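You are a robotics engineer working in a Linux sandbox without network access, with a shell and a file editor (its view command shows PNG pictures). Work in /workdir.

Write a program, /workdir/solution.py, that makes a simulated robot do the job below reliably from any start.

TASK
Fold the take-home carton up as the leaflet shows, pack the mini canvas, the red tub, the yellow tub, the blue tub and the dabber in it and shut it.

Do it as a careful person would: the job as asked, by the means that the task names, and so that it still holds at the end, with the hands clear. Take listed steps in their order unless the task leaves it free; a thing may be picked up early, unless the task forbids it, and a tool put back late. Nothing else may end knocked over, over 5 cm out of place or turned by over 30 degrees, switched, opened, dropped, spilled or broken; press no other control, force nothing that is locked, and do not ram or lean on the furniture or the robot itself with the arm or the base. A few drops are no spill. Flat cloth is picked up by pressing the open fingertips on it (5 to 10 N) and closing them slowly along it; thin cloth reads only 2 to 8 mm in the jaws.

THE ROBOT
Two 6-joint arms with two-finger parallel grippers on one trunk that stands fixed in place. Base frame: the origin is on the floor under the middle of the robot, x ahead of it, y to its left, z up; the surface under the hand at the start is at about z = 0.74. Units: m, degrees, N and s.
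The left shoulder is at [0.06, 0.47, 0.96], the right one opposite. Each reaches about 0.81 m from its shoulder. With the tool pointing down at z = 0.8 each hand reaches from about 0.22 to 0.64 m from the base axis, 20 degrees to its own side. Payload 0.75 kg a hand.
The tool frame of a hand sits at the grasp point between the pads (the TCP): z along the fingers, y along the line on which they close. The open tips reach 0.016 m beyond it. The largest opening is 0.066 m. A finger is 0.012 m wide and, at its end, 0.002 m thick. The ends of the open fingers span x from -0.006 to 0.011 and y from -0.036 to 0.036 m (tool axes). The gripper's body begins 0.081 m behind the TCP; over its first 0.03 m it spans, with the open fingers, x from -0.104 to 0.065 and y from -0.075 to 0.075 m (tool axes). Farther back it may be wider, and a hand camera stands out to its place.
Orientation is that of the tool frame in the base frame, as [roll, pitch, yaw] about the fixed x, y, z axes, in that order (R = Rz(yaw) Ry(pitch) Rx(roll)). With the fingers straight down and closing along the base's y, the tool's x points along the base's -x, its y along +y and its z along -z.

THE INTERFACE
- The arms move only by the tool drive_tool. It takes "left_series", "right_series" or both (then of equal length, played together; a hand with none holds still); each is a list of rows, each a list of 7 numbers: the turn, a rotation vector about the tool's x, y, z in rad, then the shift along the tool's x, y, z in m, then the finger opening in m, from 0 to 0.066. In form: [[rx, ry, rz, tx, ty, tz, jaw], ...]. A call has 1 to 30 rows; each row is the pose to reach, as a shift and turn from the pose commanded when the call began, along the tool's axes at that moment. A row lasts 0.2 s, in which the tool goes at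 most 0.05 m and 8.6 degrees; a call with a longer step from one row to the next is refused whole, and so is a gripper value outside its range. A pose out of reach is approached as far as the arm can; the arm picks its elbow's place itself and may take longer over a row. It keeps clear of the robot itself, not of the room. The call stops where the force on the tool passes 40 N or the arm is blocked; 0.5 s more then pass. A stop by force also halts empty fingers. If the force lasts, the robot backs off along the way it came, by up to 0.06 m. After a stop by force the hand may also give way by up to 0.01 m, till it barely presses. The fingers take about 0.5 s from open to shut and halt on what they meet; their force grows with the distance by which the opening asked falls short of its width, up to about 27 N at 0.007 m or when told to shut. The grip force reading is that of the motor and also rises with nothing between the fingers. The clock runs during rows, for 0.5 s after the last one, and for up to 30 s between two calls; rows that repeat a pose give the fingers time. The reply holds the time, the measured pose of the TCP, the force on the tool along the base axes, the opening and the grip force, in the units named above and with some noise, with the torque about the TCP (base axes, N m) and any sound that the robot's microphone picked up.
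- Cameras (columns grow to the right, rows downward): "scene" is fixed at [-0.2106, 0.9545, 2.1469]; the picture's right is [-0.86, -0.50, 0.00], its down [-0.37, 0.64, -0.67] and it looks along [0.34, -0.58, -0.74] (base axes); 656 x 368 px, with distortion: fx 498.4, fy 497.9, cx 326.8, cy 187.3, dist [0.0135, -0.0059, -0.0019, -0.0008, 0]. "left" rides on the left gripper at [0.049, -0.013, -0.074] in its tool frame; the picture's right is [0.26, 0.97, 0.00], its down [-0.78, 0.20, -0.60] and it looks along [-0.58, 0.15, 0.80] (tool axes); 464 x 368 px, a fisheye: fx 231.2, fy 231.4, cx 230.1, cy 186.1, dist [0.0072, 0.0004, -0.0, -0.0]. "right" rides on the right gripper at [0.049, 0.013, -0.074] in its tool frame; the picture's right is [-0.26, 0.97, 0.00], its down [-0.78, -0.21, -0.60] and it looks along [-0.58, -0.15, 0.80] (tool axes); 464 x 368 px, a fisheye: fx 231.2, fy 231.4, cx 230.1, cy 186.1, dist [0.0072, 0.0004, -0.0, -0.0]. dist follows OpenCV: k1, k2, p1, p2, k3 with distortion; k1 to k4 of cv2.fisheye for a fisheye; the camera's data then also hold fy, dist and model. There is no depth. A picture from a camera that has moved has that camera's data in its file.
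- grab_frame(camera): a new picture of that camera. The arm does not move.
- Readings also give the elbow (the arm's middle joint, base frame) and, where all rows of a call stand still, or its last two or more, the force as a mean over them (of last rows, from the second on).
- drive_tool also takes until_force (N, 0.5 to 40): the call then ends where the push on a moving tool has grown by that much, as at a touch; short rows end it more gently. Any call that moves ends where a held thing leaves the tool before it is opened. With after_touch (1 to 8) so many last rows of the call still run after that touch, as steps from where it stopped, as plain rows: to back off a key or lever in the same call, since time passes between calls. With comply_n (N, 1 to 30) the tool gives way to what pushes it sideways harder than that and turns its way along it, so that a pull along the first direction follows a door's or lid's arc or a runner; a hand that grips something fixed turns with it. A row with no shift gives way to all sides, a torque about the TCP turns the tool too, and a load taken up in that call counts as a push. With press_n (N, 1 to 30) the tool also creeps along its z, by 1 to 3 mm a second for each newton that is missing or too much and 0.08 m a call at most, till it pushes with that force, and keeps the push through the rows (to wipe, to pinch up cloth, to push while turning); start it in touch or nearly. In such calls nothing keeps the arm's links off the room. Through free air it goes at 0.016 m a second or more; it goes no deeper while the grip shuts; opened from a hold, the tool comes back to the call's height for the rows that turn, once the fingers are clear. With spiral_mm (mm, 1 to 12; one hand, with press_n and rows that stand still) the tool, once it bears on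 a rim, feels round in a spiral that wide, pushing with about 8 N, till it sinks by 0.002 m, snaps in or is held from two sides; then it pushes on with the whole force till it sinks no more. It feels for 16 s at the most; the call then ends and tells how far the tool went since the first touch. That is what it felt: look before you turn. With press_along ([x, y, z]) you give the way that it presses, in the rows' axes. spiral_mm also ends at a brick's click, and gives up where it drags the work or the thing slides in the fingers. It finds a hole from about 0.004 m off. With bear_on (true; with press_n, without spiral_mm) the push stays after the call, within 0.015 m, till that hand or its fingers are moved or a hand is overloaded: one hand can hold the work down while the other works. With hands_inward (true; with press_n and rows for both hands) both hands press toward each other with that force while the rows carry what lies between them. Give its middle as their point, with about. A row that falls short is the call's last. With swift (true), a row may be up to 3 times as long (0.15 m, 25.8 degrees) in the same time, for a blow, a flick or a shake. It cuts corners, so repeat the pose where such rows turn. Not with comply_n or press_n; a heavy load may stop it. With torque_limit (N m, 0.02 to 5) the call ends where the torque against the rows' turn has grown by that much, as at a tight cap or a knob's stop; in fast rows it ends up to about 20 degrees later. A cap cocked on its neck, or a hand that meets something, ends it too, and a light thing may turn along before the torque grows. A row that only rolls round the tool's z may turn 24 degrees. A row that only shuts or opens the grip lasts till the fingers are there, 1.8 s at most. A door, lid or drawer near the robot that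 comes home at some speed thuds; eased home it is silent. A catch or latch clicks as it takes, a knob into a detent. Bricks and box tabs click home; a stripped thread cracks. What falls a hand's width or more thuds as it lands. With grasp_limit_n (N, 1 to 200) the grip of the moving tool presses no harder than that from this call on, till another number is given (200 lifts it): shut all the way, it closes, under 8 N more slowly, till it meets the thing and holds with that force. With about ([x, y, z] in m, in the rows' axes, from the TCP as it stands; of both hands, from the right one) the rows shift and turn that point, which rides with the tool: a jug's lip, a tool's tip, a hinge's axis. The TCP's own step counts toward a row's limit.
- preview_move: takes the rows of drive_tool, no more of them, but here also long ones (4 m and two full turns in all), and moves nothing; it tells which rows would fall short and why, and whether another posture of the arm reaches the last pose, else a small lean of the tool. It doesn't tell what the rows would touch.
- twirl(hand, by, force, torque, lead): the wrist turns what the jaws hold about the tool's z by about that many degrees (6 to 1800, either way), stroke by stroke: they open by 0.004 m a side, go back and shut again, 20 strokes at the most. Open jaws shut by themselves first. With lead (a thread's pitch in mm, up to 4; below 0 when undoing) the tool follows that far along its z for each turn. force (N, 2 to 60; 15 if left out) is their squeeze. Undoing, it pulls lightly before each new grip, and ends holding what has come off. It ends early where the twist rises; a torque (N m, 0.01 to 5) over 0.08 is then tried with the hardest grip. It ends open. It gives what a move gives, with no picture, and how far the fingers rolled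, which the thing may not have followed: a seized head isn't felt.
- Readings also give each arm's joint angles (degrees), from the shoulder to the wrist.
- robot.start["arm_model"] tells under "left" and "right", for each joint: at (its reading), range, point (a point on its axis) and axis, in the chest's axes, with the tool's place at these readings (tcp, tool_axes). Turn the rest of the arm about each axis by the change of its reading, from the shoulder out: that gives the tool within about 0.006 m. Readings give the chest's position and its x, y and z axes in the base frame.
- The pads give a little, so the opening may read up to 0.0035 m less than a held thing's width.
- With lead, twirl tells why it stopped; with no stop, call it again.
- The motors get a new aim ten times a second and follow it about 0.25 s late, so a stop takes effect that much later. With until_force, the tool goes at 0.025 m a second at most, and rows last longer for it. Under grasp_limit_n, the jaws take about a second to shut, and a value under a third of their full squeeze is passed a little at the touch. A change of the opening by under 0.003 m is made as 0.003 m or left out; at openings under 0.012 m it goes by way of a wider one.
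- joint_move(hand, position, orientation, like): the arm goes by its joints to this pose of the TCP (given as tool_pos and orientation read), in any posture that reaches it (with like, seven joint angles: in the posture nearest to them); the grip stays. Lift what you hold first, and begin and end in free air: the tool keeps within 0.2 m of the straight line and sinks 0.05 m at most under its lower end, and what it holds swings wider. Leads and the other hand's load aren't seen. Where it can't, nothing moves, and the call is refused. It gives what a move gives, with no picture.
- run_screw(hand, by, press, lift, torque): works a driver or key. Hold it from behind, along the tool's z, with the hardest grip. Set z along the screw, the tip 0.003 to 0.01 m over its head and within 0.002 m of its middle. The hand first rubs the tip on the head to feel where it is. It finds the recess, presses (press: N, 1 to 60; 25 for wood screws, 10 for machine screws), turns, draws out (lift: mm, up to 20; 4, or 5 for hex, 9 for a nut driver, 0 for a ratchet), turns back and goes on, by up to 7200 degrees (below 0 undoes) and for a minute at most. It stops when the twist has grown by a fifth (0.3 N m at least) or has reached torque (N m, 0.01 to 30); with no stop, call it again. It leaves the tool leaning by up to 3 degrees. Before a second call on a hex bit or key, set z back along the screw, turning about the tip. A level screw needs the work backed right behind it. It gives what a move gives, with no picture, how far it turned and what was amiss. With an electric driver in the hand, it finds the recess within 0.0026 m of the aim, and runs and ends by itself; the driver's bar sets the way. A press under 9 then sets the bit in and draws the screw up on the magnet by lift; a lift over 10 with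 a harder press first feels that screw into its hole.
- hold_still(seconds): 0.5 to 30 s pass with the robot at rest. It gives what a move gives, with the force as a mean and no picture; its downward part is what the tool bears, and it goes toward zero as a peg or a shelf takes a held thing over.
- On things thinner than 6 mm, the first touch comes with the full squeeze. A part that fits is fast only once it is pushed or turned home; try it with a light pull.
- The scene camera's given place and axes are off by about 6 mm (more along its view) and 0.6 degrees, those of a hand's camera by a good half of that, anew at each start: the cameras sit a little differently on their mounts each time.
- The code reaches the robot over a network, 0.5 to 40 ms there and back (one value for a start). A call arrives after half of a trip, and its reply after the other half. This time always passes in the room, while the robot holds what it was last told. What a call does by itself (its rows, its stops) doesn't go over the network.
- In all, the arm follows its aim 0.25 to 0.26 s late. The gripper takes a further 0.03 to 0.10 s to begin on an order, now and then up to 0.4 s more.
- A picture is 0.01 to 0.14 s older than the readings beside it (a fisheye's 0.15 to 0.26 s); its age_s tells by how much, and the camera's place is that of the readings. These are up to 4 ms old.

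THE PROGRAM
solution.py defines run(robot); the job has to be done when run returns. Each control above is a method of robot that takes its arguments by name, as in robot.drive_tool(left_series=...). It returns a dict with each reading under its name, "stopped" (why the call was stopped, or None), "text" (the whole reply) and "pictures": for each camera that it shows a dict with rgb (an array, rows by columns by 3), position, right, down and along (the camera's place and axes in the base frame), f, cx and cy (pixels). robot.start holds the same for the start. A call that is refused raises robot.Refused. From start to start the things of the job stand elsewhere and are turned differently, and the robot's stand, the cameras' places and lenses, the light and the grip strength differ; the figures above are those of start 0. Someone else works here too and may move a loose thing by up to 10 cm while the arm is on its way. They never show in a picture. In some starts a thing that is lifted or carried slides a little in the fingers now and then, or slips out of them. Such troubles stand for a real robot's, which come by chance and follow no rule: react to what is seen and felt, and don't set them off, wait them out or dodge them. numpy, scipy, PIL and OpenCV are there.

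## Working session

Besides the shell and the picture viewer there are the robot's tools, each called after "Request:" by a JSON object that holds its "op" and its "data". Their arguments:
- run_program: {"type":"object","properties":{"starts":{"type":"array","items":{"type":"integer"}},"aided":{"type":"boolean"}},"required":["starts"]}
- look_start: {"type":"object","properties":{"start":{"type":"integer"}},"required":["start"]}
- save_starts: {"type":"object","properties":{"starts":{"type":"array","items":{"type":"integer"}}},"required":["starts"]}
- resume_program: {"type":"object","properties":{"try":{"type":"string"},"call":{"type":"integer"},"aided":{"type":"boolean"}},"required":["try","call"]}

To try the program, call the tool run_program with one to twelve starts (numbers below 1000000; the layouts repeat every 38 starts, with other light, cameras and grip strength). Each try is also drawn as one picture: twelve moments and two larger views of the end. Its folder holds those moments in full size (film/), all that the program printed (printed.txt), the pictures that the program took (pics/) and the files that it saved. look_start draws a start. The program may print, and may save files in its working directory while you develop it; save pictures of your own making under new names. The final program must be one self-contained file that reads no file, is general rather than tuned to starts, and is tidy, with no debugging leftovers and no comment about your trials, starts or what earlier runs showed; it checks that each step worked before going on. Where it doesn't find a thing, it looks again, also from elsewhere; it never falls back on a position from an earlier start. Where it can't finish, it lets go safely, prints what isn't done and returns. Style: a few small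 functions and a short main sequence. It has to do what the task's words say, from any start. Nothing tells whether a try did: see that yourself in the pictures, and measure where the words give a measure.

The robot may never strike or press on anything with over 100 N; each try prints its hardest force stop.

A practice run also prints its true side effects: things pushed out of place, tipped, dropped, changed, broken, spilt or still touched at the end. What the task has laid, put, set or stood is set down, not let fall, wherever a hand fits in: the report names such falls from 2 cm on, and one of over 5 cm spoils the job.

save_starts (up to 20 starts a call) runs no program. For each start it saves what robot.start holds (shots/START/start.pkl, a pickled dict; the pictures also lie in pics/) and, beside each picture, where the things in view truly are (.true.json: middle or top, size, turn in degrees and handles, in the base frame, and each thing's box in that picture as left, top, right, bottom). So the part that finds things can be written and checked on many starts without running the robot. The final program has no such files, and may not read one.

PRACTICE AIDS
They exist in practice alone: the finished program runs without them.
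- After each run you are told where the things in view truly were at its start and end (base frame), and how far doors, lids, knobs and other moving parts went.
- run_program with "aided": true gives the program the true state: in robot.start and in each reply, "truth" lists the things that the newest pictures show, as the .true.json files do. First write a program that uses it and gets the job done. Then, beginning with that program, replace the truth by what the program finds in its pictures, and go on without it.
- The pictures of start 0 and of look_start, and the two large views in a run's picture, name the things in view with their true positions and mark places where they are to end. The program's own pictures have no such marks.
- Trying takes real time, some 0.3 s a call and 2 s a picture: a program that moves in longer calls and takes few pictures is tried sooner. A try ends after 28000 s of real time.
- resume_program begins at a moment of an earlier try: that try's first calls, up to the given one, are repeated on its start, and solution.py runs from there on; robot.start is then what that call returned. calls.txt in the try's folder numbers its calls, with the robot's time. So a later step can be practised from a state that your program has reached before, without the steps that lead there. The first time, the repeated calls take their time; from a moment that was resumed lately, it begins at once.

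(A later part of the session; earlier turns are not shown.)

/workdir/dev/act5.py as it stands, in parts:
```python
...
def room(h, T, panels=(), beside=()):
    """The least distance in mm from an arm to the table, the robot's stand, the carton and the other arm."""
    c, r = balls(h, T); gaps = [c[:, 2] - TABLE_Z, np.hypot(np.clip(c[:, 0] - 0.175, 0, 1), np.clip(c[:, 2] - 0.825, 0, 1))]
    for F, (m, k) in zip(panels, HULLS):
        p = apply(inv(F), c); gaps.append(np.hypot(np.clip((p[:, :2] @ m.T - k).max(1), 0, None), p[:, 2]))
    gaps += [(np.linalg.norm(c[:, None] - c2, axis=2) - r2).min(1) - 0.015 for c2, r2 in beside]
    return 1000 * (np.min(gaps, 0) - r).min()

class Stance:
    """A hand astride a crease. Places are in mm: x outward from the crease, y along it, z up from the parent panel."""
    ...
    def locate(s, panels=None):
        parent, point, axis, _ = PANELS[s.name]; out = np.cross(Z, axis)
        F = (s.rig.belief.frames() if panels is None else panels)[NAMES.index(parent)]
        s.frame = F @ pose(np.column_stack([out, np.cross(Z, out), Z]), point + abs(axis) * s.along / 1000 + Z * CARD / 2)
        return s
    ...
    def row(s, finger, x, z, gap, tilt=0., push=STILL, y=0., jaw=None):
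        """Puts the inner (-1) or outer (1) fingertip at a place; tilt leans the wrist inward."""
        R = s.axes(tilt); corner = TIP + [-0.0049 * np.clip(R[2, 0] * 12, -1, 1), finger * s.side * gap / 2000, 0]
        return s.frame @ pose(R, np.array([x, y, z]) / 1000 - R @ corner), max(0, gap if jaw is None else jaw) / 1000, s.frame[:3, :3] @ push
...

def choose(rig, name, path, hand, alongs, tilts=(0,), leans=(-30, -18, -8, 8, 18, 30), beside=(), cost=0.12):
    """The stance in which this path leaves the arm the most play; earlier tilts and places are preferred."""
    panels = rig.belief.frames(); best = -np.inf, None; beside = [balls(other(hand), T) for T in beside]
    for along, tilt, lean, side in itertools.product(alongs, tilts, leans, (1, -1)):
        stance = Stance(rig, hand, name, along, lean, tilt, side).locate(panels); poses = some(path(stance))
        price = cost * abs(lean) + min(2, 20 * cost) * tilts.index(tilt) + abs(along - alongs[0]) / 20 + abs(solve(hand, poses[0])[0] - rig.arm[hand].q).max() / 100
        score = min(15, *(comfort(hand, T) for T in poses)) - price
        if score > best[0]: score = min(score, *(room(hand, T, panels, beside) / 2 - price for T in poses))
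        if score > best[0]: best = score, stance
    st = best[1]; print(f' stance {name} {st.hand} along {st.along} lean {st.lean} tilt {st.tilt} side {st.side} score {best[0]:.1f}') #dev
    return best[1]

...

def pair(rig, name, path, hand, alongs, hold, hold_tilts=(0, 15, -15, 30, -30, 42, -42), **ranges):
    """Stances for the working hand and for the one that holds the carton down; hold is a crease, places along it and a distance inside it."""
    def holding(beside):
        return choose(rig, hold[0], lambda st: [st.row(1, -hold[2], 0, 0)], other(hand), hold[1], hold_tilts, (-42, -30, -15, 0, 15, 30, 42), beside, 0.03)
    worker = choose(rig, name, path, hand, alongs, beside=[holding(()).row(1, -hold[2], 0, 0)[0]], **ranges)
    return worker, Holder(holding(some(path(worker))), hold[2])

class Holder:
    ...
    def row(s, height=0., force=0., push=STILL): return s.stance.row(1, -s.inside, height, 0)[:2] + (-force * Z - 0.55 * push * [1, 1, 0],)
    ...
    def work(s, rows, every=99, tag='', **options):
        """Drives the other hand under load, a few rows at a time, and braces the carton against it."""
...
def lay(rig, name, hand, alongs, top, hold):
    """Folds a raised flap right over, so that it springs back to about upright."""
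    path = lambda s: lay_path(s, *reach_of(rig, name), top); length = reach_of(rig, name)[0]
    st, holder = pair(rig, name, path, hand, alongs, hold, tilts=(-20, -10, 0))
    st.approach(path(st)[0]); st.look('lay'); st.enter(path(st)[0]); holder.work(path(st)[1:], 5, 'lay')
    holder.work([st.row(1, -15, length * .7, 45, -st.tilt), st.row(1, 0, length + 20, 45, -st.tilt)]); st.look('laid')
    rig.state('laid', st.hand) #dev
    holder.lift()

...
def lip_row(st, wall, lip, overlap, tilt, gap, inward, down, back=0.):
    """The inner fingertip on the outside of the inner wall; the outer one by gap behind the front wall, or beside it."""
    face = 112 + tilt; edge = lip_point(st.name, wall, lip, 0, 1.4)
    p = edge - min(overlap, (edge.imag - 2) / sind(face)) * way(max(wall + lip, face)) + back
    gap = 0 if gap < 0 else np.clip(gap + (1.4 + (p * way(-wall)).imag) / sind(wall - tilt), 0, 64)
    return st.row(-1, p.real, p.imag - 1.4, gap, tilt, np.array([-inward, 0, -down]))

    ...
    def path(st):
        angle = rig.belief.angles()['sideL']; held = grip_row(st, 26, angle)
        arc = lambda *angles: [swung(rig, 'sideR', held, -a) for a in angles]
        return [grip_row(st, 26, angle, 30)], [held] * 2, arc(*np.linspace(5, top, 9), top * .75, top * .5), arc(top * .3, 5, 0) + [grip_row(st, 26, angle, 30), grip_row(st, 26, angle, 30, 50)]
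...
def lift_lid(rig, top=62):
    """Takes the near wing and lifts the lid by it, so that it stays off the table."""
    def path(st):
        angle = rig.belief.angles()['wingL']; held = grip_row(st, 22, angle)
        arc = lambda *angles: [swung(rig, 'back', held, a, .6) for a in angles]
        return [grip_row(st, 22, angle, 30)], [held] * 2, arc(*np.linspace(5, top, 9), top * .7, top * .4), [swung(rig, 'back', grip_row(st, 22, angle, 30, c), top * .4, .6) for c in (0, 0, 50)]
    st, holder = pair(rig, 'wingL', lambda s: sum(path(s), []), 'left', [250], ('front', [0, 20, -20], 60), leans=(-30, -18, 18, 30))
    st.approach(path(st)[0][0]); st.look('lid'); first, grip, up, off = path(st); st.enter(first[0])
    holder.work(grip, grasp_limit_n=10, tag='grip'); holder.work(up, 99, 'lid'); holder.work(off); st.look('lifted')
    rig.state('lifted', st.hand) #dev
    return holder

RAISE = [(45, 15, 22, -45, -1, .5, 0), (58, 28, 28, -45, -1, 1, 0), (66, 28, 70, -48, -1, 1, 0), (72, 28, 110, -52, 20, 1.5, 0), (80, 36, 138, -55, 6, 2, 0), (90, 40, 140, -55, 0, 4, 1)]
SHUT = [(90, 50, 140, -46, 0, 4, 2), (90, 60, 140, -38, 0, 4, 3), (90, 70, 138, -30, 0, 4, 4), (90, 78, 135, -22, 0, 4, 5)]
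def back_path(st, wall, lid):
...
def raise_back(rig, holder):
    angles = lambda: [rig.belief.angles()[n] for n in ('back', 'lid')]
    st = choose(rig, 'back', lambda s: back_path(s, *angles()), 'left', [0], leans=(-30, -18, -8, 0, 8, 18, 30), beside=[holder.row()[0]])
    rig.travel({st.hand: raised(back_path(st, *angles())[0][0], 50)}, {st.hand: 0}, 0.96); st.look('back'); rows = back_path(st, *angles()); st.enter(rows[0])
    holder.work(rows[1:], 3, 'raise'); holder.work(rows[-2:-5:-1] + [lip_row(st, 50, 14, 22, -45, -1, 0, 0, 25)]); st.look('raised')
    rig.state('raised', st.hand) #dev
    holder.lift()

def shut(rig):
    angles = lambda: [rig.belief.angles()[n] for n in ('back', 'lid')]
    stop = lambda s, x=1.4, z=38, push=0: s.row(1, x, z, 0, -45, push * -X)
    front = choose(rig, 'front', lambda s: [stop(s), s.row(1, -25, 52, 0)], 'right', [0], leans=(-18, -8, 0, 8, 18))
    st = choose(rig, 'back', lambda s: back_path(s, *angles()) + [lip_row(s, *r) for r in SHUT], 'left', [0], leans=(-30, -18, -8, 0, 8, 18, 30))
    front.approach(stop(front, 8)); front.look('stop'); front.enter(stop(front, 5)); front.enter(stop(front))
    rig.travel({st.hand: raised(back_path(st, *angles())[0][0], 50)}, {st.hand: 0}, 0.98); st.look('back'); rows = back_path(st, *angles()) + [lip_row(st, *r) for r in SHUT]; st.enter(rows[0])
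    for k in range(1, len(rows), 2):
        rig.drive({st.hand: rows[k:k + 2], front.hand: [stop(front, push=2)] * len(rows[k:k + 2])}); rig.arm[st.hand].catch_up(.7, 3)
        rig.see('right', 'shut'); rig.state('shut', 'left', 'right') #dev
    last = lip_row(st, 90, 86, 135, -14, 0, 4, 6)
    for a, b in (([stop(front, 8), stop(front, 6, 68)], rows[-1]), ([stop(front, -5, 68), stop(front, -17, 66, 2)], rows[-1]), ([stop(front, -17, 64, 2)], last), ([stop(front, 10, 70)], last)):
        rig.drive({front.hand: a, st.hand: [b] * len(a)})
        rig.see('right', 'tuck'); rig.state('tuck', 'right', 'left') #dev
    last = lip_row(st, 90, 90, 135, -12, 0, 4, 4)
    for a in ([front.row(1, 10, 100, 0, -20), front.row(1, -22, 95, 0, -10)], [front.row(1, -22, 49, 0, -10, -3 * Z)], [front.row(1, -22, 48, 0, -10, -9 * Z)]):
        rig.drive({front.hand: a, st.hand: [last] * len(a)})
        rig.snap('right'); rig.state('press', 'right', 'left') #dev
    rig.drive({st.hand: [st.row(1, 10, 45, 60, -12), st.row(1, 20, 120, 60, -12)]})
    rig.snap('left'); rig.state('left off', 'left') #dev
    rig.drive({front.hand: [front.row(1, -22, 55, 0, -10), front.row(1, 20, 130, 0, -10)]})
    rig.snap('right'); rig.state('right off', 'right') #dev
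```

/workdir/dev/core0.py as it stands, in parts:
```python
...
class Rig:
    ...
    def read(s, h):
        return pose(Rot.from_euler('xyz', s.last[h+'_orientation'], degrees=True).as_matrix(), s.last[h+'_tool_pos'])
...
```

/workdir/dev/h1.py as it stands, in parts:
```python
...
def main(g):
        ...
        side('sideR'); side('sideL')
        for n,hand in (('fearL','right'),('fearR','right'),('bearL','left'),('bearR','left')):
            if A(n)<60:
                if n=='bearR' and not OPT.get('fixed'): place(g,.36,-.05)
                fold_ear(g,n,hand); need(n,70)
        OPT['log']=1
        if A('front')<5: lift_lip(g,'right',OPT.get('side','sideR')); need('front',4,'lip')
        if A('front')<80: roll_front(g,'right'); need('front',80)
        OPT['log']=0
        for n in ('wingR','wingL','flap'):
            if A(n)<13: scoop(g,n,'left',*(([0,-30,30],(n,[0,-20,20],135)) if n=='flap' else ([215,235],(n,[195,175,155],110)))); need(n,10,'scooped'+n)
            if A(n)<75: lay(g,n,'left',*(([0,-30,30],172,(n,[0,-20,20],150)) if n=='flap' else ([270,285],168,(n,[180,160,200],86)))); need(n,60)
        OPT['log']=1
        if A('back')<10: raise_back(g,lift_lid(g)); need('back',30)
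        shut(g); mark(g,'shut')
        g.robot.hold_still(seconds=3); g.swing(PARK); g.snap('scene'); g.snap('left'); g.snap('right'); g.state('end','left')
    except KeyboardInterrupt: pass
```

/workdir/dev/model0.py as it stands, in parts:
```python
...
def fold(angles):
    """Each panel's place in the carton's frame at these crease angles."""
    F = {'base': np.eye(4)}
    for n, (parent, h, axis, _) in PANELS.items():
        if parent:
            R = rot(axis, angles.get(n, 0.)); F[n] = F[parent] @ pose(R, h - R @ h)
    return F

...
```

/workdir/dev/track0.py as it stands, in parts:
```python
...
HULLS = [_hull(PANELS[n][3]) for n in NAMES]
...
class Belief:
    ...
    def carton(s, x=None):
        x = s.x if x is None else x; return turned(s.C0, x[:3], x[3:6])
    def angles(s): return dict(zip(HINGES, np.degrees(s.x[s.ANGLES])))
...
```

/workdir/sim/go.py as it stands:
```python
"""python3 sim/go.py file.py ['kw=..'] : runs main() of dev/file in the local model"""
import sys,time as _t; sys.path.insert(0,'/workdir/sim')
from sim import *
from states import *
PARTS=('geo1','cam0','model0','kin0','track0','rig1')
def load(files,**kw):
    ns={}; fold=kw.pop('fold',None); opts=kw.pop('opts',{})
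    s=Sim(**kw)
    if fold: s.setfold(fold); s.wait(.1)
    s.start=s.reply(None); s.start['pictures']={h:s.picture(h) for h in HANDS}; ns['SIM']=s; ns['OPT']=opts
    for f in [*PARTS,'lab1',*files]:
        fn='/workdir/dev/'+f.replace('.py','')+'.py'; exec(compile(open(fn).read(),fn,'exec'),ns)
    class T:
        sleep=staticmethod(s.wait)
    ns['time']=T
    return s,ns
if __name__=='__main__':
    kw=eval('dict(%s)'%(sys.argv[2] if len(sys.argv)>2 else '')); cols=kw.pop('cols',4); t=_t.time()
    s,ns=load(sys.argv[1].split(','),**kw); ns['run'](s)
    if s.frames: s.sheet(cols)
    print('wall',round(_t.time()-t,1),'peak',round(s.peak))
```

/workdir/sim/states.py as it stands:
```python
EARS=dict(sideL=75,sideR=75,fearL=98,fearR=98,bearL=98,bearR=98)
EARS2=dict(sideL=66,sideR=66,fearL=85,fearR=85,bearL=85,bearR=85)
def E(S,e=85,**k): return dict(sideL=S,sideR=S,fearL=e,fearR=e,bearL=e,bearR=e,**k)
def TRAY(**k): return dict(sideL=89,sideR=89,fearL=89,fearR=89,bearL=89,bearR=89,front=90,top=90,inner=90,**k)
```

View /workdir/scratch/a.png

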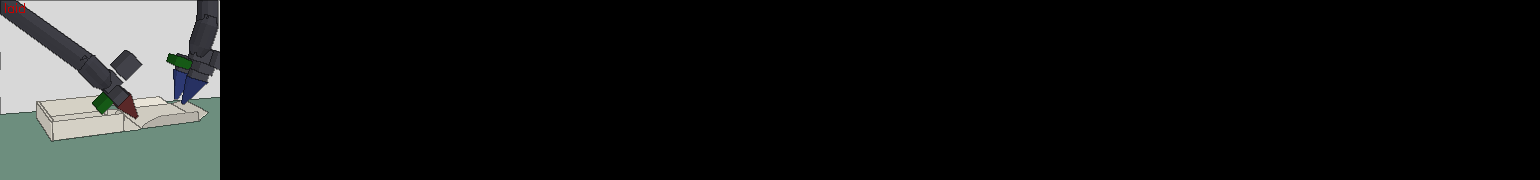

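```bash
cd /workdir && python3 sim/go.py act5,h1 "C=(.39,-.06,0),off=1,edge=.24,cols=7,mu_f=.35,mu_t=.5,ear=1,fold=TRAY(wingL=22,wingR=18,flap=22),opts=dict(fixed=1,log=1,every=2,view=dict(az=90,el=5,at=(70,270,30),width=.2,size=(200,160)))" | grep -v -e '^ see' | cut -c1-200
```

```text
 stance wingR right along 160 lean 42 tilt 0 side -1 score 5.6
 stance wingR left along 270 lean -18 tilt -20 side -1 score 12.1
 stance wingR right along 160 lean 42 tilt 0 side -1 score 5.6
  holds 13.0 reads [ -6. -11.  20.]
#21 laid t=19.7 | l [69 264 64] e[0 0 0] F[1 -2 -6] gap 45.0/0 | front=90 top=90 inner=90 flap=22 sideL=90 fearL=90 bearL=89 wingL=22 sideR=90 fearR=90 bearR=89 wingR=90 | [0.39, -0.06, 0.742] 1 0
       r:p>lid[1,1,-8] r:m>lid[1,1,-8] 
== mark 22 wingR
 stance wingL right along 160 lean -42 tilt 0 side 1 score 6.5
 stance wingL left along 270 lean -8 tilt 0 side 1 score 7.5
 stance wingL right along 160 lean -42 tilt 0 side 1 score 6.5
  holds 13.2 reads [ -6. -11.  20.]
#41 laid t=36.5 | l [-91 268 63] e[-1 0 -0] F[6 -3 -9] gap 45.0/0 | wingL=62 | [0.391, -0.06, 0.742] -4 0
       r:p>lid[1,1,-9] r:m>lid[1,1,-9] 
== mark 42 wingL
 stance flap right along 0 lean -15 tilt 30 side 1 score 4.6
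 stance flap left along 30 lean 18 tilt -20 side 1 score 9.8
 stance flap right along 0 lean -15 tilt 30 side 1 score 4.6
  holds 12.7 reads [ -7. -11.  21.]
#62 laid t=55.9 | l [25 307 63] e[-0 1 -0] F[5 -3 -6] gap 45.0/0 | flap=95 | [0.391, -0.062, 0.742] -4 0
       r:p>lid[1,2,-15] 
== mark 63 flap
 stance front right along 0 lean 0 tilt 0 side -1 score 14.7
 stance wingL left along 250 lean -18 tilt 0 side -1 score 4.1
 stance front right along 0 lean 0 tilt 0 side -1 score 14.7
  holds 15.0 reads [-2. -4. 23.]
#73 grip t=66.1 | l [-99 255 22] e[-1 1 -1] F[-2 1 6] gap 2.7/10 | hold 22 | wingL=59 | [0.391, -0.061, 0.741] -4 0
       l:p>wingL[-9,0,-6] l:m>wingL[8,0,4] 
#75 lid t=67.0 | l [-99 248 53] e[-1 2 -3] F[-0 2 -3] gap 2.6/10 | hold 22 | back=10 | [0.391, -0.061, 0.741] -4 0
       l:p>wingL[-8,1,-6] l:m>wingL[8,-1,6] 
#77 lid t=67.9 | l [-98 229 91] e[-0 0 0] F[-2 4 4] gap 3.5/10 | hold 22 | back=22 lid=6 wingL=62 | [0.391, -0.061, 0.742] -4 0
       l:p>wingL[-9,2,-5] l:m>wingL[8,-3,5] 
#79 lid t=68.8 | l [-98 203 120] e[0 1 -1] F[-2 4 3] gap 4.0/10 | hold 22 | back=34 lid=9 | [0.391, -0.061, 0.742] -4 0
       l:p>wingL[-9,3,-3] l:m>wingL[9,-3,4] 
#81 lid t=69.7 | l [-97 170 143] e[1 -0 -0] F[-2 4 2] gap 4.5/10 | hold 22 | back=46 lid=11 wingL=65 | [0.391, -0.061, 0.742] -4 0
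       l:p>wingL[-10,2,0] l:m>wingL[10,-1,4] 
#83 lid t=70.8 | l [-98 197 126] e[-0 0 1] F[3 -4 -6] gap 4.1/10 | hold 22 | back=38 lid=7 wingL=62 | [0.391, -0.061, 0.742] -4 0
       l:p>wingL[-9,4,-3] l:m>wingL[9,-4,4] 
#85 lid t=71.7 | l [-99 232 88] e[-1 1 1] F[2 -3 -7] gap 3.3/10 | hold 22 | back=24 lid=1 wingL=60 | [0.391, -0.061, 0.741] -4 0
       l:p>wingL[-9,1,-4] l:m>wingL[9,-2,4] 
#87 t=72.6 | l [-98 232 87] e[-0 1 0] F[3 -4 -6] gap 30.0/0 | hold 22 | back=12 lid=-5 | [0.391, -0.061, 0.742] -4 0
        
#89 t=73.5 | l [-121 211 127] e[-1 -1 -0] F[1 0 -7] gap 30.0/0 | hold 22 | | [0.391, -0.061, 0.742] -4 0
        
#90 lifted t=73.8 | l [-122 211 127] e[-1 -1 -0] F[1 0 -7] gap 30.0/0 | | [0.391, -0.061, 0.741] -4 0
       r:p>base[1,2,-14] r:m>base[1,2,-15] 
 stance back left along 0 lean 0 tilt 0 side 1 score 12.2
#95 raise t=80.1 | l [-0 214 173] e[-1 -1 -0] F[2 -2 -6] gap 0.0/10 | hold 22 | back=40 lid=21 | [0.391, -0.061, 0.741] -4 0
       l:m>lid[0,-1,0] 
#97 raise t=81.6 | l [-1 109 158] e[-1 -1 0] F[-1 2 4] gap 0.0/10 | hold 21 | back=51 lid=49 wingL=62 | [0.391, -0.061, 0.741] -4 0
        
#99 raise t=83.1 | l [4 99 80] e[4 -0 8] F[-6 10 10] gap 44.1/1 | hold 22 | back=68 lid=52 flap=100 bearR=93 | [0.391, -0.061, 0.741] -4 0
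       l:m>lid[1,-4,-4] r:wrist>flap[0,1,1] {('right:wrist', 'flap'): np.float64(2.1)}
#101 raise t=83.8 | l [8 88 74] e[8 4 10] F[-7 15 14] gap 49.2/1 | hold 22 | back=90 lid=28 flap=127 bearR=90 | [0.392, -0.061, 0.741] -4 0
       l:m>lid[2,-10,-9] r:wrist>flap[0,3,1] r:housing>wingR[0,1,1] back>bearL[0,-2,0] back>bearR[0,-2,0] {('right:wrist', 'flap'): np.float64(5.2), ('right:housing', 'wingR'): np.float64(1.0)}
#103 t=84.9 | l [-3 116 96] e[-2 -2 1] F[6 -7 -7] gap 61.6/0 | hold 22 | back=65 lid=42 flap=95 | [0.392, -0.061, 0.741] -4 0
       l:m>lid[0,-1,0] {('right:wrist', 'flap'): np.float64(3.6), ('right:housing', 'wingR'): np.float64(1.2)}
#105 t=86.8 | l [1 228 181] e[2 3 -1] F[7 -6 -6] gap 0.0/10 | hold 22 | back=42 lid=24 | [0.392, -0.061, 0.741] -4 0
        
#106 raised t=87.1 | l [2 229 183] e[2 3 -1] F[7 -6 -6] gap 0.0/10 | | [0.392, -0.061, 0.742] -4 0
       r:p>base[1,1,-14] r:m>base[1,1,-14] 
== mark 107 back
 stance front right along 0 lean 0 tilt 0 side 1 score 14.2
 stance back left along 0 lean -8 tilt 0 side 1 score -12.8
#119 shut t=98.8 | l [3 129 199] e[-1 -2 1] F[-6 6 4] gap 0.0/10 | hold 5 | back=55 lid=35 | [0.391, -0.056, 0.742] -5 0
        
#121 shut t=100.5 | l [5 118 97] e[1 -0 1] F[-0 1 4] gap 61.6/0 | hold 4 | back=65 lid=43 | [0.391, -0.058, 0.742] -5 0
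       l:m>lid[0,-1,0] 
#123 shut t=101.9 | l [4 88 69] e[2 -1 6] F[-6 11 9] gap 49.2/1 | hold 2 | back=90 lid=38 wingL=58 | [0.393, -0.064, 0.742] -5 0
       l:p>back[0,-2,0] l:m>lid[0,-2,-3] r:p>front[0,2,0] top>fearL[0,0,-3] wingL>sideL[-2,-1,-11] 
#125 shut t=103.4 | l [6 92 71] e[7 2 13] F[-4 9 10] gap 48.2/0 | hold 10 | lid=41 wingL=50 | [0.396, -0.07, 0.742] -5 0
       l:m>lid[4,-10,-10] r:p>front[0,5,0] front>fearL[0,1,0] front>fearR[0,1,0] top>fearL[-1,0,-20] back>bearL[-1,-7,0] back>bearR[0,-7,0] wingL>sideL[-14,7,-52] 
#127 shut t=104.9 | l [3 74 54] e[15 22 -5] F[-8 20 18] gap 65.0/4 | hold 13 | lid=77 wingL=-7 | [0.406, -0.081, 0.741] -6 0
       l:p>back[0,-10,-1] l:m>lid[4,-6,-13] r:p>front[0,10,-2] front>fearL[0,2,0] front>fearR[0,2,0] top>fearL[0,0,-4] inner>flap[0,1,4] back>bearL[0,-7,0] back>bearR[0,-7,0] wingL>sideL[-3,0,-13] 
#129 tuck t=106.1 | r [-1 -67 63] e[2 -12 -7] F[2 -1 -9] gap 0.0/10 | hold 15 | lid=75 flap=127 wingL=-4 | [0.391, -0.109, 0.742] -4 0
       l:p>back[0,-6,0] r:p>flap[0,3,1] r:m>flap[0,2,0] top>fearL[0,0,-1] wingL>sideL[-1,-1,-10] 
#131 tuck t=107.2 | r [8 -56 58] e[14 -24 -10] F[-5 -18  6] gap 0.0/10 | hold 16 | back=88 wingL=1 | [0.394, -0.11, 0.742] -3 0
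       l:p>back[0,-2,-1] r:m>flap[-1,3,2] wingL>sideL[-1,-3,-6] 
#133 tuck t=108.4 | r [8 -55 51] e[14 -25 -15] F[-3 -16  1] gap 0.0/10 | hold 25 | wingL=-2 | [0.395, -0.111, 0.743] -4 1
       r:m>flap[4,23,4] top>fearL[0,0,-1] wingL>sideL[-1,1,-10] wingR>bearR[0,5,-7] 
#135 tuck t=109.3 | r [-3 -64 67] e[4 -7 -5] F[7  5 -11] gap 0.0/10 | hold 23 | back=90 lid=73 wingL=0 | [0.395, -0.111, 0.742] -4 0
       r:p>flap[-1,2,2] wingL>sideL[0,-2,-6] 
   !! 136 right hand out of reach: row 2 joint 5 at its end [ 30.  18. 117.  51.  36. 175.]
#137 press t=111.0 | r [11 -76 88] e[24 -47 -9] F[-1 -19  5] gap 0.0/10 | hold 29 | lid=89 flap=99 wingL=-22 | [0.395, -0.107, 0.759] -3 10
       r:p>flap[-2,11,2] r:m>flap[-1,4,2] top>fearL[0,0,-2] back>bearL[0,-1,0] lid>bearL[0,1,-7] wingL>sideL[-7,2,-15] wingR>bearR[0,4,-1] 
   !! 138 right hand out of reach: row 1 posture [42. 26. 97. 10. 53. 64.] [  42.   26.   97.   10.   53. -138.]
#139 press t=111.9 | r [34 -72 57] e[44 -37  5] F[7 -14 13] gap 0.0/10 | hold 21 | flap=95 bearL=92 wingL=-26 | [0.394, -0.103, 0.741] -4 0
       l:rootm>right:rail[12,-12,12] inner>flap[0,1,0] lid>bearL[4,0,-10] lid>bearR[0,0,-1] wingL>sideL[-11,-2,-11] {('left:rail', 'right:rail'): np.float64(16.4), ('left:rootm', 'right:rail'): np.flo
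#141 press t=112.6 | r [34 -67 54] e[42 -31  4] F[9 -10 16] gap 0.0/10 | hold 21 | wingL=-40 | [0.393, -0.103, 0.741] -4 0
       l:rootm>right:rail[14,-5,11] r:p>lid[1,2,-7] r:m>lid[1,1,-3] inner>flap[0,1,0] lid>bearL[1,0,-9] lid>bearR[0,0,-1] wingL>sideL[-7,-2,-21] {('left:rail', 'right:rail'): np.float64(14.2), ('left:
#143 left off t=114.3 | l [-12 113 121] e[-14 -17 -8] F[1 -2 -5] gap 60.0/0 | lid=91 bearL=90 wingL=-36 | [0.393, -0.102, 0.741] -4 0
       r:p>lid[-2,3,-10] r:m>lid[-1,2,-6] lid>bearL[1,0,-10] wingL>sideL[-9,0,-13] wingR>bearR[0,4,-1] {('left:rootm', 'right:rail'): np.float64(15.8), ('left:housing', 'right:housing'): np.float64(15
#145 right off t=115.6 | r [-5 -70 133] e[0 0 0] F[5 6 -7] gap 0.0/10 | back=59 lid=57 wingL=-17 bearR=89 | [0.393, -0.108, 0.742] -3 0
        
== mark 145 shut
Traceback (most recent call last):
  File "/workdir/dev/lab1.py", line 89, in run
    try: main(g)
         ~~~~^^^
  File "/workdir/dev/h1.py", line 34, in main
    g.robot.hold_still(seconds=3); g.swing(PARK); g.snap('scene'); g.snap('left'); g.snap('right'); g.state('end','left')
                                                  ~~~~~~^^^^^^^^^
  File "/workdir/dev/lab1.py", line 44, in snap
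    r=s.robot.grab_frame(camera=cam); s.note(r)
  File "/workdir/dev/lab1.py", line 68, in call
    s.n+=1; return getattr(s._r,name)(**kw)
                   ~~~~~~~~~~~~~~~~~~^^^^^^
  File "/workdir/sim/sim.py", line 201, in grab_frame
    def grab_frame(s,camera): return dict(s.reply(None),pictures={camera:s.picture(camera)})
                                                                         ~~~~~~~~~^^^^^^^^
  File "/workdir/sim/sim.py", line 186, in picture
    E=s.body(h)@M; rays=Sim.RAY[h]@E[:3,:3].T; gid,dist,nrm=s.cast(E[:3,3],rays,(h+':fisheye',h+':rail','platform'))
      ~~~~~~^^^
  File "/workdir/sim/sim.py", line 93, in body
    def body(s,n): b=s.d.body(n); return pose(b.xmat.reshape(3,3),b.xpos)
                     ~~~~~~~~^^^
KeyError: "Invalid name 'scene'. Valid names: ['back', 'base', 'bearL', 'bearR', 'fearL', 'fearR', 'flap', 'front', 'inner', 'left', 'leftfm', 'leftfp', 'lid', 'right', 'rightfm', 'rightfp', 'sideL', 

== mark 148 end
wall 27.3 peak 33
```

View /workdir/scratch/a.png

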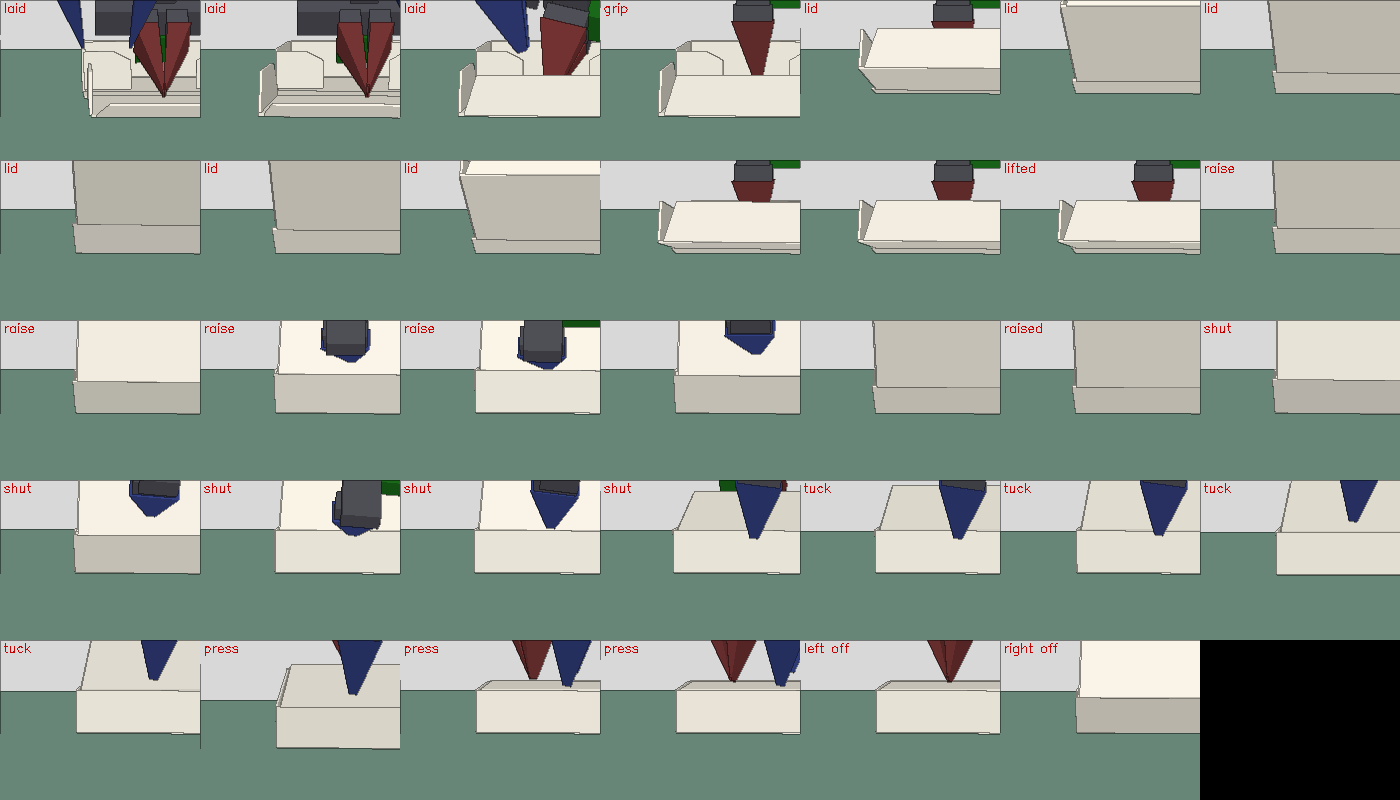

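```bash
cd /workdir && sed -i "s/^        OPT\['log'\]=0$/        OPT['log']=OPT.get('wl',0)/" dev/h1.py && sed -i "s/g.snap('scene'); g.snap('left')/SIM or g.snap('scene'); g.snap('left')/" dev/h1.py && python3 sim/go.py act5,h1 "C=(.39,-.06,0),off=1,edge=.24,cols=7,mu_f=.35,mu_t=.5,ear=1,fold=TRAY(wingL=22,wingR=88,flap=22),opts=dict(fixed=1,wl=1,upto='wingL',every=2,view=dict(az=90,el=2,at=(-70,270,30),width=.2,size=(200,160)))" | grep -v -e '^ see' | cut -c1-200
```

```text
 stance wingL right along 160 lean -42 tilt 0 side 1 score 5.6
 stance wingL left along 270 lean -8 tilt 0 side 1 score 7.5
 stance wingL right along 160 lean -42 tilt 0 side 1 score 5.6
  holds 12.9 reads [ -6. -11.  20.]
#11 lay t=10.7 | l [-98 276  5] e[3 2 -1] F[-6 3 8] gap 45.3/1 | hold 23 | front=90 top=90 inner=90 flap=22 sideL=90 fearL=90 bearL=89 wingL=28 sideR=90 fearR=90 bearR=89 wingR=88 | [0.39, -0.06, 0.74
       l:p>wingL[2,0,-1] 
#13 lay t=11.6 | l [-94 275 17] e[1 1 -0] F[-1 0 -9] gap 45.3/1 | hold 23 | wingL=42 | [0.39, -0.06, 0.742] 0 0
       l:p>wingL[2,0,0] 
#15 lay t=12.5 | l [-87 275 26] e[-2 0 -0] F[-2 0 -9] gap 45.4/2 | hold 22 | wingL=55 | [0.39, -0.06, 0.742] 0 0
       l:p>wingL[3,0,0] 
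#17 lay t=13.4 | l [-72 274 33] e[-0 -0 2] F[-6 2 3] gap 45.4/2 | hold 22 | wingL=78 | [0.39, -0.06, 0.742] 0 0
       l:p>wingL[3,-1,-1] 
#19 lay t=14.3 | l [-66 273 31] e[-1 -1 -1] F[-9 2 7] gap 45.6/2 | hold 22 | wingL=86 | [0.39, -0.06, 0.742] -1 0
       l:p>wingL[5,0,-1] 
#21 lay t=15.2 | l [-60 273 27] e[-4 -0 -2] F[-10  2  9] gap 45.8/3 | hold 22 | wingL=99 | [0.39, -0.06, 0.742] -1 0
       l:p>wingL[6,0,-3] 
#23 lay t=16.1 | l [-51 274 23] e[-3 -0 -0] F[-11  3 13] gap 45.8/3 | hold 21 | wingL=122 | [0.39, -0.06, 0.742] -1 0
       l:p>wingL[6,0,-6] 
#25 lay t=17.0 | l [-47 273 15] e[-0 -0 1] F[-9 3 15] gap 45.6/2 | hold 19 | wingL=150 | [0.39, -0.06, 0.742] -2 0
       l:p>wingL[5,0,-8] 
#27 lay t=17.7 | l [-45 273 11] e[1 -0 1] F[-8 3 17] gap 45.4/2 | hold 18 | wingL=163 | [0.39, -0.06, 0.742] -2 0
       l:p>wingL[3,0,-10] 
#29 t=18.8 | l [-74 272 64] e[-0 0 -0] F[5 -3 -8] gap 45.0/0 | hold 18 | wingL=90 | [0.39, -0.06, 0.742] -2 0
        
#30 laid t=19.0 | l [-73 273 63] e[-1 0 -0] F[6 -3 -8] gap 45.0/0 | | [0.39, -0.06, 0.742] -2 0
       r:p>lid[1,1,-9] r:m>lid[1,1,-8] 
== mark 31 wingL
== mark 31 end
wall 6.8 peak 24
```

View /workdir/scratch/a.png

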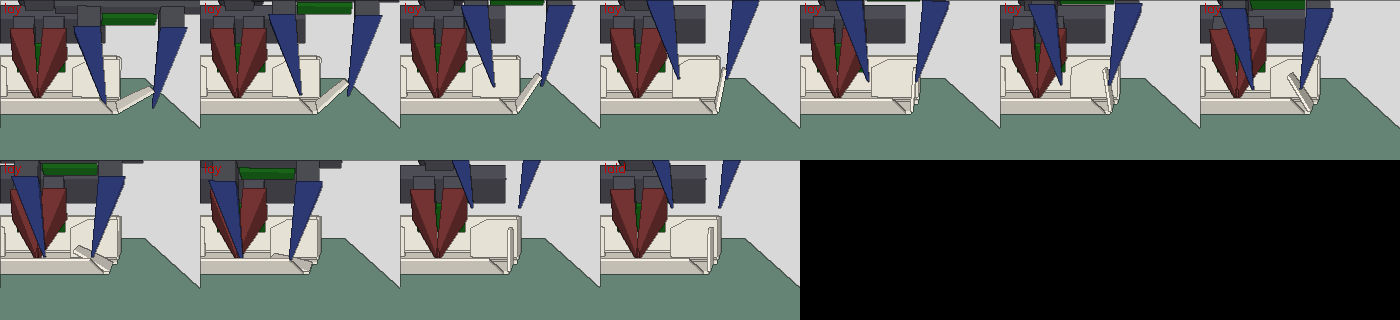

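```bash
cd /workdir && python3 - <<'EOF'
s=open('dev/act5.py').read()
s=s.replace("for F, (m, k) in zip(panels, HULLS):","for F, (m, k) in zip(panels, itertools.cycle(HULLS)):")
s=s.replace("beside=(), cost=0.12):","beside=(), cost=0.12, later=None):")
s=s.replace("    for along, tilt, lean, side in itertools.product(alongs, tilts, leans, (1, -1)):\n        stance = Stance(rig, hand, name, along, lean, tilt, side).locate(panels)",
"    hurdles = [rig.belief.carton() @ F for F in fold({**rig.belief.angles(), **(later or {})}).values()]\n    for along, tilt, lean, side in itertools.product(alongs, tilts, leans, (1, -1)):\n        stance = Stance(rig, hand, name, along, lean, tilt, side).locate(panels)")
s=s.replace("room(hand, T, panels, beside) / 2","room(hand, T, hurdles, beside) / 2")
s=s.replace("hold_tilts=(0, 15, -15, 30, -30, 42, -42), **ranges):","hold_tilts=(0, 15, -15, 30, -30, 42, -42), later=None, **ranges):").replace("beside, 0.03)\n    worker","beside, 0.03, later)\n    worker")
s=s.replace("[250], ('front', [0, 20, -20], 60), leans=(-30, -18, 18, 30))","[250], ('sideL', [-30, -10], 91), later=dict(back=90, lid=45), leans=(-30, -18, 18, 30))")
s=s.replace("leans=(-30, -18, -8, 0, 8, 18, 30), beside=[holder.row()[0]])","leans=(-30, -18, -8, 0, 8, 18, 30), beside=[holder.row()[0]], later=dict(back=90, lid=90))")
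s=s.replace("'left', [0], leans=(-30, -18, -8, 0, 8, 18, 30))\n    front.app","'left', [0], leans=(-30, -18, -8, 0, 8, 18, 30), later=dict(back=90, lid=90))\n    front.app")
s=s.replace("s.row(1, -25, 52, 0)], 'right'","s.row(1, -25, 52, 0, -30)], 'right'")
s=s.replace("(90, 70, 138, -30, 0, 4, 4), (90, 78, 135, -22, 0, 4, 5)]","(90, 70, 138, -32, 0, 4, 4), (90, 78, 138, -26, 0, 4, 5)]")
s=s.replace("last = lip_row(st, 90, 86, 135, -14, 0, 4, 6)","last = lip_row(st, 90, 86, 138, -22, 0, 4, 6)").replace("last = lip_row(st, 90, 90, 135, -12, 0, 4, 4)","last = lip_row(st, 90, 90, 138, -22, 0, 4, 4)")
s=s.replace("[front.row(1, 10, 100, 0, -20), front.row(1, -22, 95, 0, -10)], [front.row(1, -22, 49, 0, -10, -3 * Z)], [front.row(1, -22, 48, 0, -10, -9 * Z)]","[front.row(1, 10, 100, 0, -35), front.row(1, -22, 95, 0, -30)], [front.row(1, -22, 49, 0, -30, -3 * Z)], [front.row(1, -22, 48, 0, -30, -9 * Z)]")
s=s.replace("[st.row(1, 10, 45, 60, -12), st.row(1, 20, 120, 60, -12)]","[st.row(1, 8, 50, 60, -22), st.row(1, 30, 120, 60, -22)]").replace("[front.row(1, -22, 55, 0, -10), front.row(1, 20, 130, 0, -10)]","[front.row(1, -22, 58, 0, -30), front.row(1, 30, 110, 0, -30)]")
s=s.replace("holder.work(path(st)[1:], 5, 'lay')","holder.work(path(st)[1:], 3, 'lay')")
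open('dev/act5.py','w').write(s)
s=open('dev/h1.py').read()
s=s.replace("([270,285],168,(n,[180,160,200],86))","([240,255,270],170,(n,[200,180,160],100))")
open('dev/h1.py','w').write(s)
EOF
python3 sim/go.py act5,h1 "C=(.39,-.06,0),off=1,edge=.24,cols=7,mu_f=.35,mu_t=.5,ear=1,fold=TRAY(wingL=22,wingR=18,flap=22),opts=dict(fixed=1,view=dict(az=-8,el=10,at=(0,60,90),width=.5,size=(220,180)))" | grep -v -e '^ see' -e '^ *$'| cut -c1-200
```

```text
 stance wingR right along 160 lean 30 tilt 0 side 1 score 6.1
 stance wingR left along 240 lean -30 tilt -20 side -1 score 10.7
 stance wingR right along 160 lean 30 tilt 0 side 1 score 6.1
  holds 13.3 reads [ -6. -10.  21.]
#17 laid t=17.7 | l [79 230 65] e[0 0 -0] F[1 -2 -6] gap 45.0/0 | front=90 top=90 inner=90 flap=22 sideL=90 fearL=90 bearL=89 wingL=22 sideR=90 fearR=90 bearR=89 wingR=66 | [0.391, -0.059, 0.742] 4 0
       r:p>lid[1,2,-10] r:m>lid[1,2,-10] 
== mark 18 wingR
 stance wingL right along 180 lean -30 tilt -15 side -1 score 5.6
 stance wingL left along 270 lean 8 tilt 0 side 1 score -0.0
 stance wingL right along 200 lean -42 tilt -15 side -1 score 4.9
  holds 11.9 reads [ -6. -12.  19.]
#34 laid t=33.6 | l [-68 265 63] e[-0 0 -0] F[5 -6 -10] gap 45.0/0 | wingL=93 | [0.391, -0.058, 0.742] 3 0
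       r:p>lid[1,0,-12] 
== mark 35 wingL
 stance flap right along 0 lean -15 tilt 30 side 1 score 5.2
 stance flap left along 30 lean 18 tilt -20 side 1 score 10.0
 stance flap right along 0 lean -15 tilt 30 side 1 score 5.2
  holds 12.5 reads [ -6. -12.  21.]
#51 laid t=50.0 | l [25 307 62] e[-0 1 -0] F[4 -4 -7] gap 45.0/0 | flap=95 | [0.391, -0.06, 0.742] 3 0
       r:p>lid[1,2,-15] 
== mark 52 flap
 stance sideL right along -30 lean -30 tilt 0 side -1 score 5.9
 stance wingL left along 250 lean 18 tilt 0 side -1 score 10.8
 stance sideL right along -30 lean -30 tilt 0 side -1 score 5.9
  holds 13.8 reads [-5. -6. 23.]
#62 grip t=60.8 | l [-87 246 24] e[-1 1 -1] F[0 1 6] gap 2.7/10 | hold 22 | wingL=91 | [0.391, -0.059, 0.742] 3 0
       l:p>wingL[-10,0,1] l:m>wingL[10,0,-1] 
#64 lid t=63.9 | l [-87 224 85] e[0 2 -1] F[4 -4 -7] gap 2.7/10 | hold 21 | back=18 lid=8 | [0.392, -0.059, 0.742] 3 0
       l:p>wingL[-10,0,0] l:m>wingL[10,0,0] 
#66 t=65.6 | l [-86 200 131] e[-0 -0 0] F[1 -2 -7] gap 30.0/0 | hold 21 | back=10 lid=0 | [0.392, -0.059, 0.741] 3 0
#67 lifted t=65.9 | l [-85 200 130] e[-0 -0 0] F[1 -2 -7] gap 30.0/0 | | [0.392, -0.059, 0.741] 3 0
       r:p>base[1,1,-11] r:m>base[1,1,-12] 
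 stance back left along 0 lean 0 tilt 0 side 1 score 14.3
#72 raise t=72.4 | l [-2 133 197] e[-2 -1 -0] F[-5 7 4] gap 0.0/10 | hold 21 | back=48 lid=41 | [0.392, -0.059, 0.742] 3 0
#74 raise t=74.3 | l [2 97 80] e[2 -2 8] F[-5 10 9] gap 44.1/1 | hold 21 | back=67 lid=56 bearL=114 wingL=94 | [0.392, -0.059, 0.742] 3 0
       l:m>lid[1,-3,-3] wingL>bearL[0,-4,-8] 
#76 raise t=75.0 | l [3 83 71] e[2 -1 8] F[-7 16 14] gap 48.7/0 | hold 21 | back=91 lid=34 bearL=93 wingL=93 | [0.392, -0.059, 0.741] 3 0
       l:p>lid[2,-9,-9] back>bearL[0,-4,0] back>bearR[0,-4,0] 
#78 t=77.5 | l [1 226 182] e[0 1 -1] F[7 -8 -6] gap 0.0/10 | hold 21 | back=42 lid=24 bearL=89 | [0.392, -0.059, 0.741] 3 0
#79 raised t=77.8 | l [1 227 183] e[0 1 -1] F[7 -8 -6] gap 0.0/10 | | [0.392, -0.059, 0.742] 3 0
       r:p>base[2,2,-14] r:m>base[2,2,-13] 
== mark 80 back
 stance front right along 0 lean 0 tilt 0 side -1 score 13.6
 stance back left along 0 lean 0 tilt 0 side 1 score 15.0
#91 shut t=88.2 | l [-3 129 197] e[-3 -2 -0] F[-5 7 4] gap 0.0/10 | hold 5 | back=55 lid=35 | [0.392, -0.054, 0.742] 3 0
#93 shut t=89.9 | l [1 116 96] e[-0 -0 1] F[0 1 4] gap 61.6/0 | hold 3 | back=65 lid=43 | [0.391, -0.054, 0.741] 3 0
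       l:m>lid[0,-1,0] r:m>front[0,1,0] 
#95 shut t=91.3 | l [-2 84 69] e[1 -2 5] F[-5 11 9] gap 49.2/1 | hold 5 | back=90 lid=38 wingR=63 | [0.395, -0.059, 0.742] 3 0
       l:p>back[0,-1,0] l:m>lid[0,-3,-4] r:m>front[0,4,-1] front>fearL[0,1,0] front>fearR[0,1,0] top>fearR[0,-1,-2] wingR>sideR[3,-1,-14] 
#97 shut t=92.8 | l [-2 89 73] e[7 1 15] F[-5 13 14] gap 48.3/0 | hold 6 | wingR=60 | [0.399, -0.066, 0.742] 2 0
       l:m>lid[4,-14,-16] r:m>front[0,6,-2] front>fearL[0,1,0] front>fearR[0,1,0] top>fearR[0,0,-19] back>bearL[0,-6,0] back>bearR[0,-6,0] wingR>sideR[17,1,-74] 
   !! 98 force
#99 shut t=93.9 | l [-6 105 65] e[0 -0 -0] F[5 -5 -5] gap 63.9/0 | hold 4 | back=87 lid=40 wingR=62 | [0.412, -0.081, 0.742] 1 0
       l:m>lid[0,-2,-2] r:m>front[0,2,-1] wingR>sideR[0,0,-6] 
#101 tuck t=95.4 | r [-9 -67 67] e[-4 -1 -2] F[4 1 -8] gap 0.0/10 | hold 13 | back=90 lid=73 flap=129 wingR=1 | [0.401, -0.095, 0.742] 1 0
       l:p>back[0,-2,1] r:m>flap[0,3,1] wingR>sideR[0,0,-6] 
#103 tuck t=96.5 | r [-4 -54 63] e[5 -12 -5] F[-5 -15  5] gap 0.0/10 | hold 14 | back=87 flap=132 wingR=4 | [0.404, -0.096, 0.742] 2 0
       r:p>flap[-1,3,3] wingR>sideR[0,-1,-3] 
#105 tuck t=97.5 | r [-4 -47 60] e[10 -15 -6] F[-4 -14  3] gap 0.0/10 | hold 26 | lid=68 flap=135 wingR=7 | [0.409, -0.107, 0.742] 2 0
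       r:p>flap[3,16,2] 
#107 tuck t=98.4 | r [-14 -58 71] e[-0 -1 -2] F[7  4 -10] gap 0.0/10 | hold 22 | back=91 lid=65 flap=128 | [0.409, -0.108, 0.741] 2 0
       r:p>flap[-1,2,1] back>bearL[0,-2,0] back>bearR[0,-2,0] 
#109 press t=99.7 | r [-14 -58 82] e[10 -41 -15] F[-8 -22  3] gap 0.0/10 | hold 28 | back=88 lid=79 flap=120 wingL=89 wingR=-6 | [0.418, -0.116, 0.761] 4 12
       r:p>flap[3,17,5] r:m>flap[1,2,1] top>fearR[-1,0,-2] back>bearL[0,-1,0] wingL>bearL[0,10,-10] wingR>sideR[3,-4,-12] 
#111 press t=100.6 | r [-5 -53 47] e[19 -37 -4] F[-1 -17 10] gap 0.0/10 | hold 25 | lid=74 wingL=91 wingR=1 | [0.419, -0.116, 0.752] 4 6
       r:p>flap[0,23,-3] back>bearL[0,-1,0] wingL>bearL[-1,9,-15] wingR>sideR[0,-1,-5] 
#113 press t=101.3 | r [-10 -51 34] e[13 -34 -16] F[2 -12  4] gap 0.0/10 | hold 23 | lid=71 flap=137 wingR=4 | [0.418, -0.116, 0.747] 3 3
       r:p>flap[-3,12,2] wingL>bearL[0,4,-3] 
#115 left off t=103.0 | l [-14 114 139] e[-4 -2 5] F[4 -7 -5] gap 60.0/0 | back=86 lid=64 flap=102 | [0.405, -0.073, 0.742] 4 0
       r:rail>flap[0,1,-1] r:p>flap[0,1,0] wingL>bearL[0,2,-3] {('right:rail', 'lid'): np.float64(8.4), ('right:rail', 'flap'): np.float64(2.3)}
#117 right off t=104.3 | r [-18 -102 114] e[-4 6 2] F[7 6 -7] gap 0.0/10 | back=58 lid=52 flap=95 | [0.405, -0.076, 0.742] 4 0
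        {('right:rail', 'flap'): np.float64(1.2)}
== mark 117 shut
#121 end t=108.8 | l [-52 410 175] e[-2 -0 1] F[6 -5 -7] gap 60.0/0 | back=43 lid=40 | [0.405, -0.076, 0.742] 4 0
== mark 121 end
wall 24.9 peak 41
```

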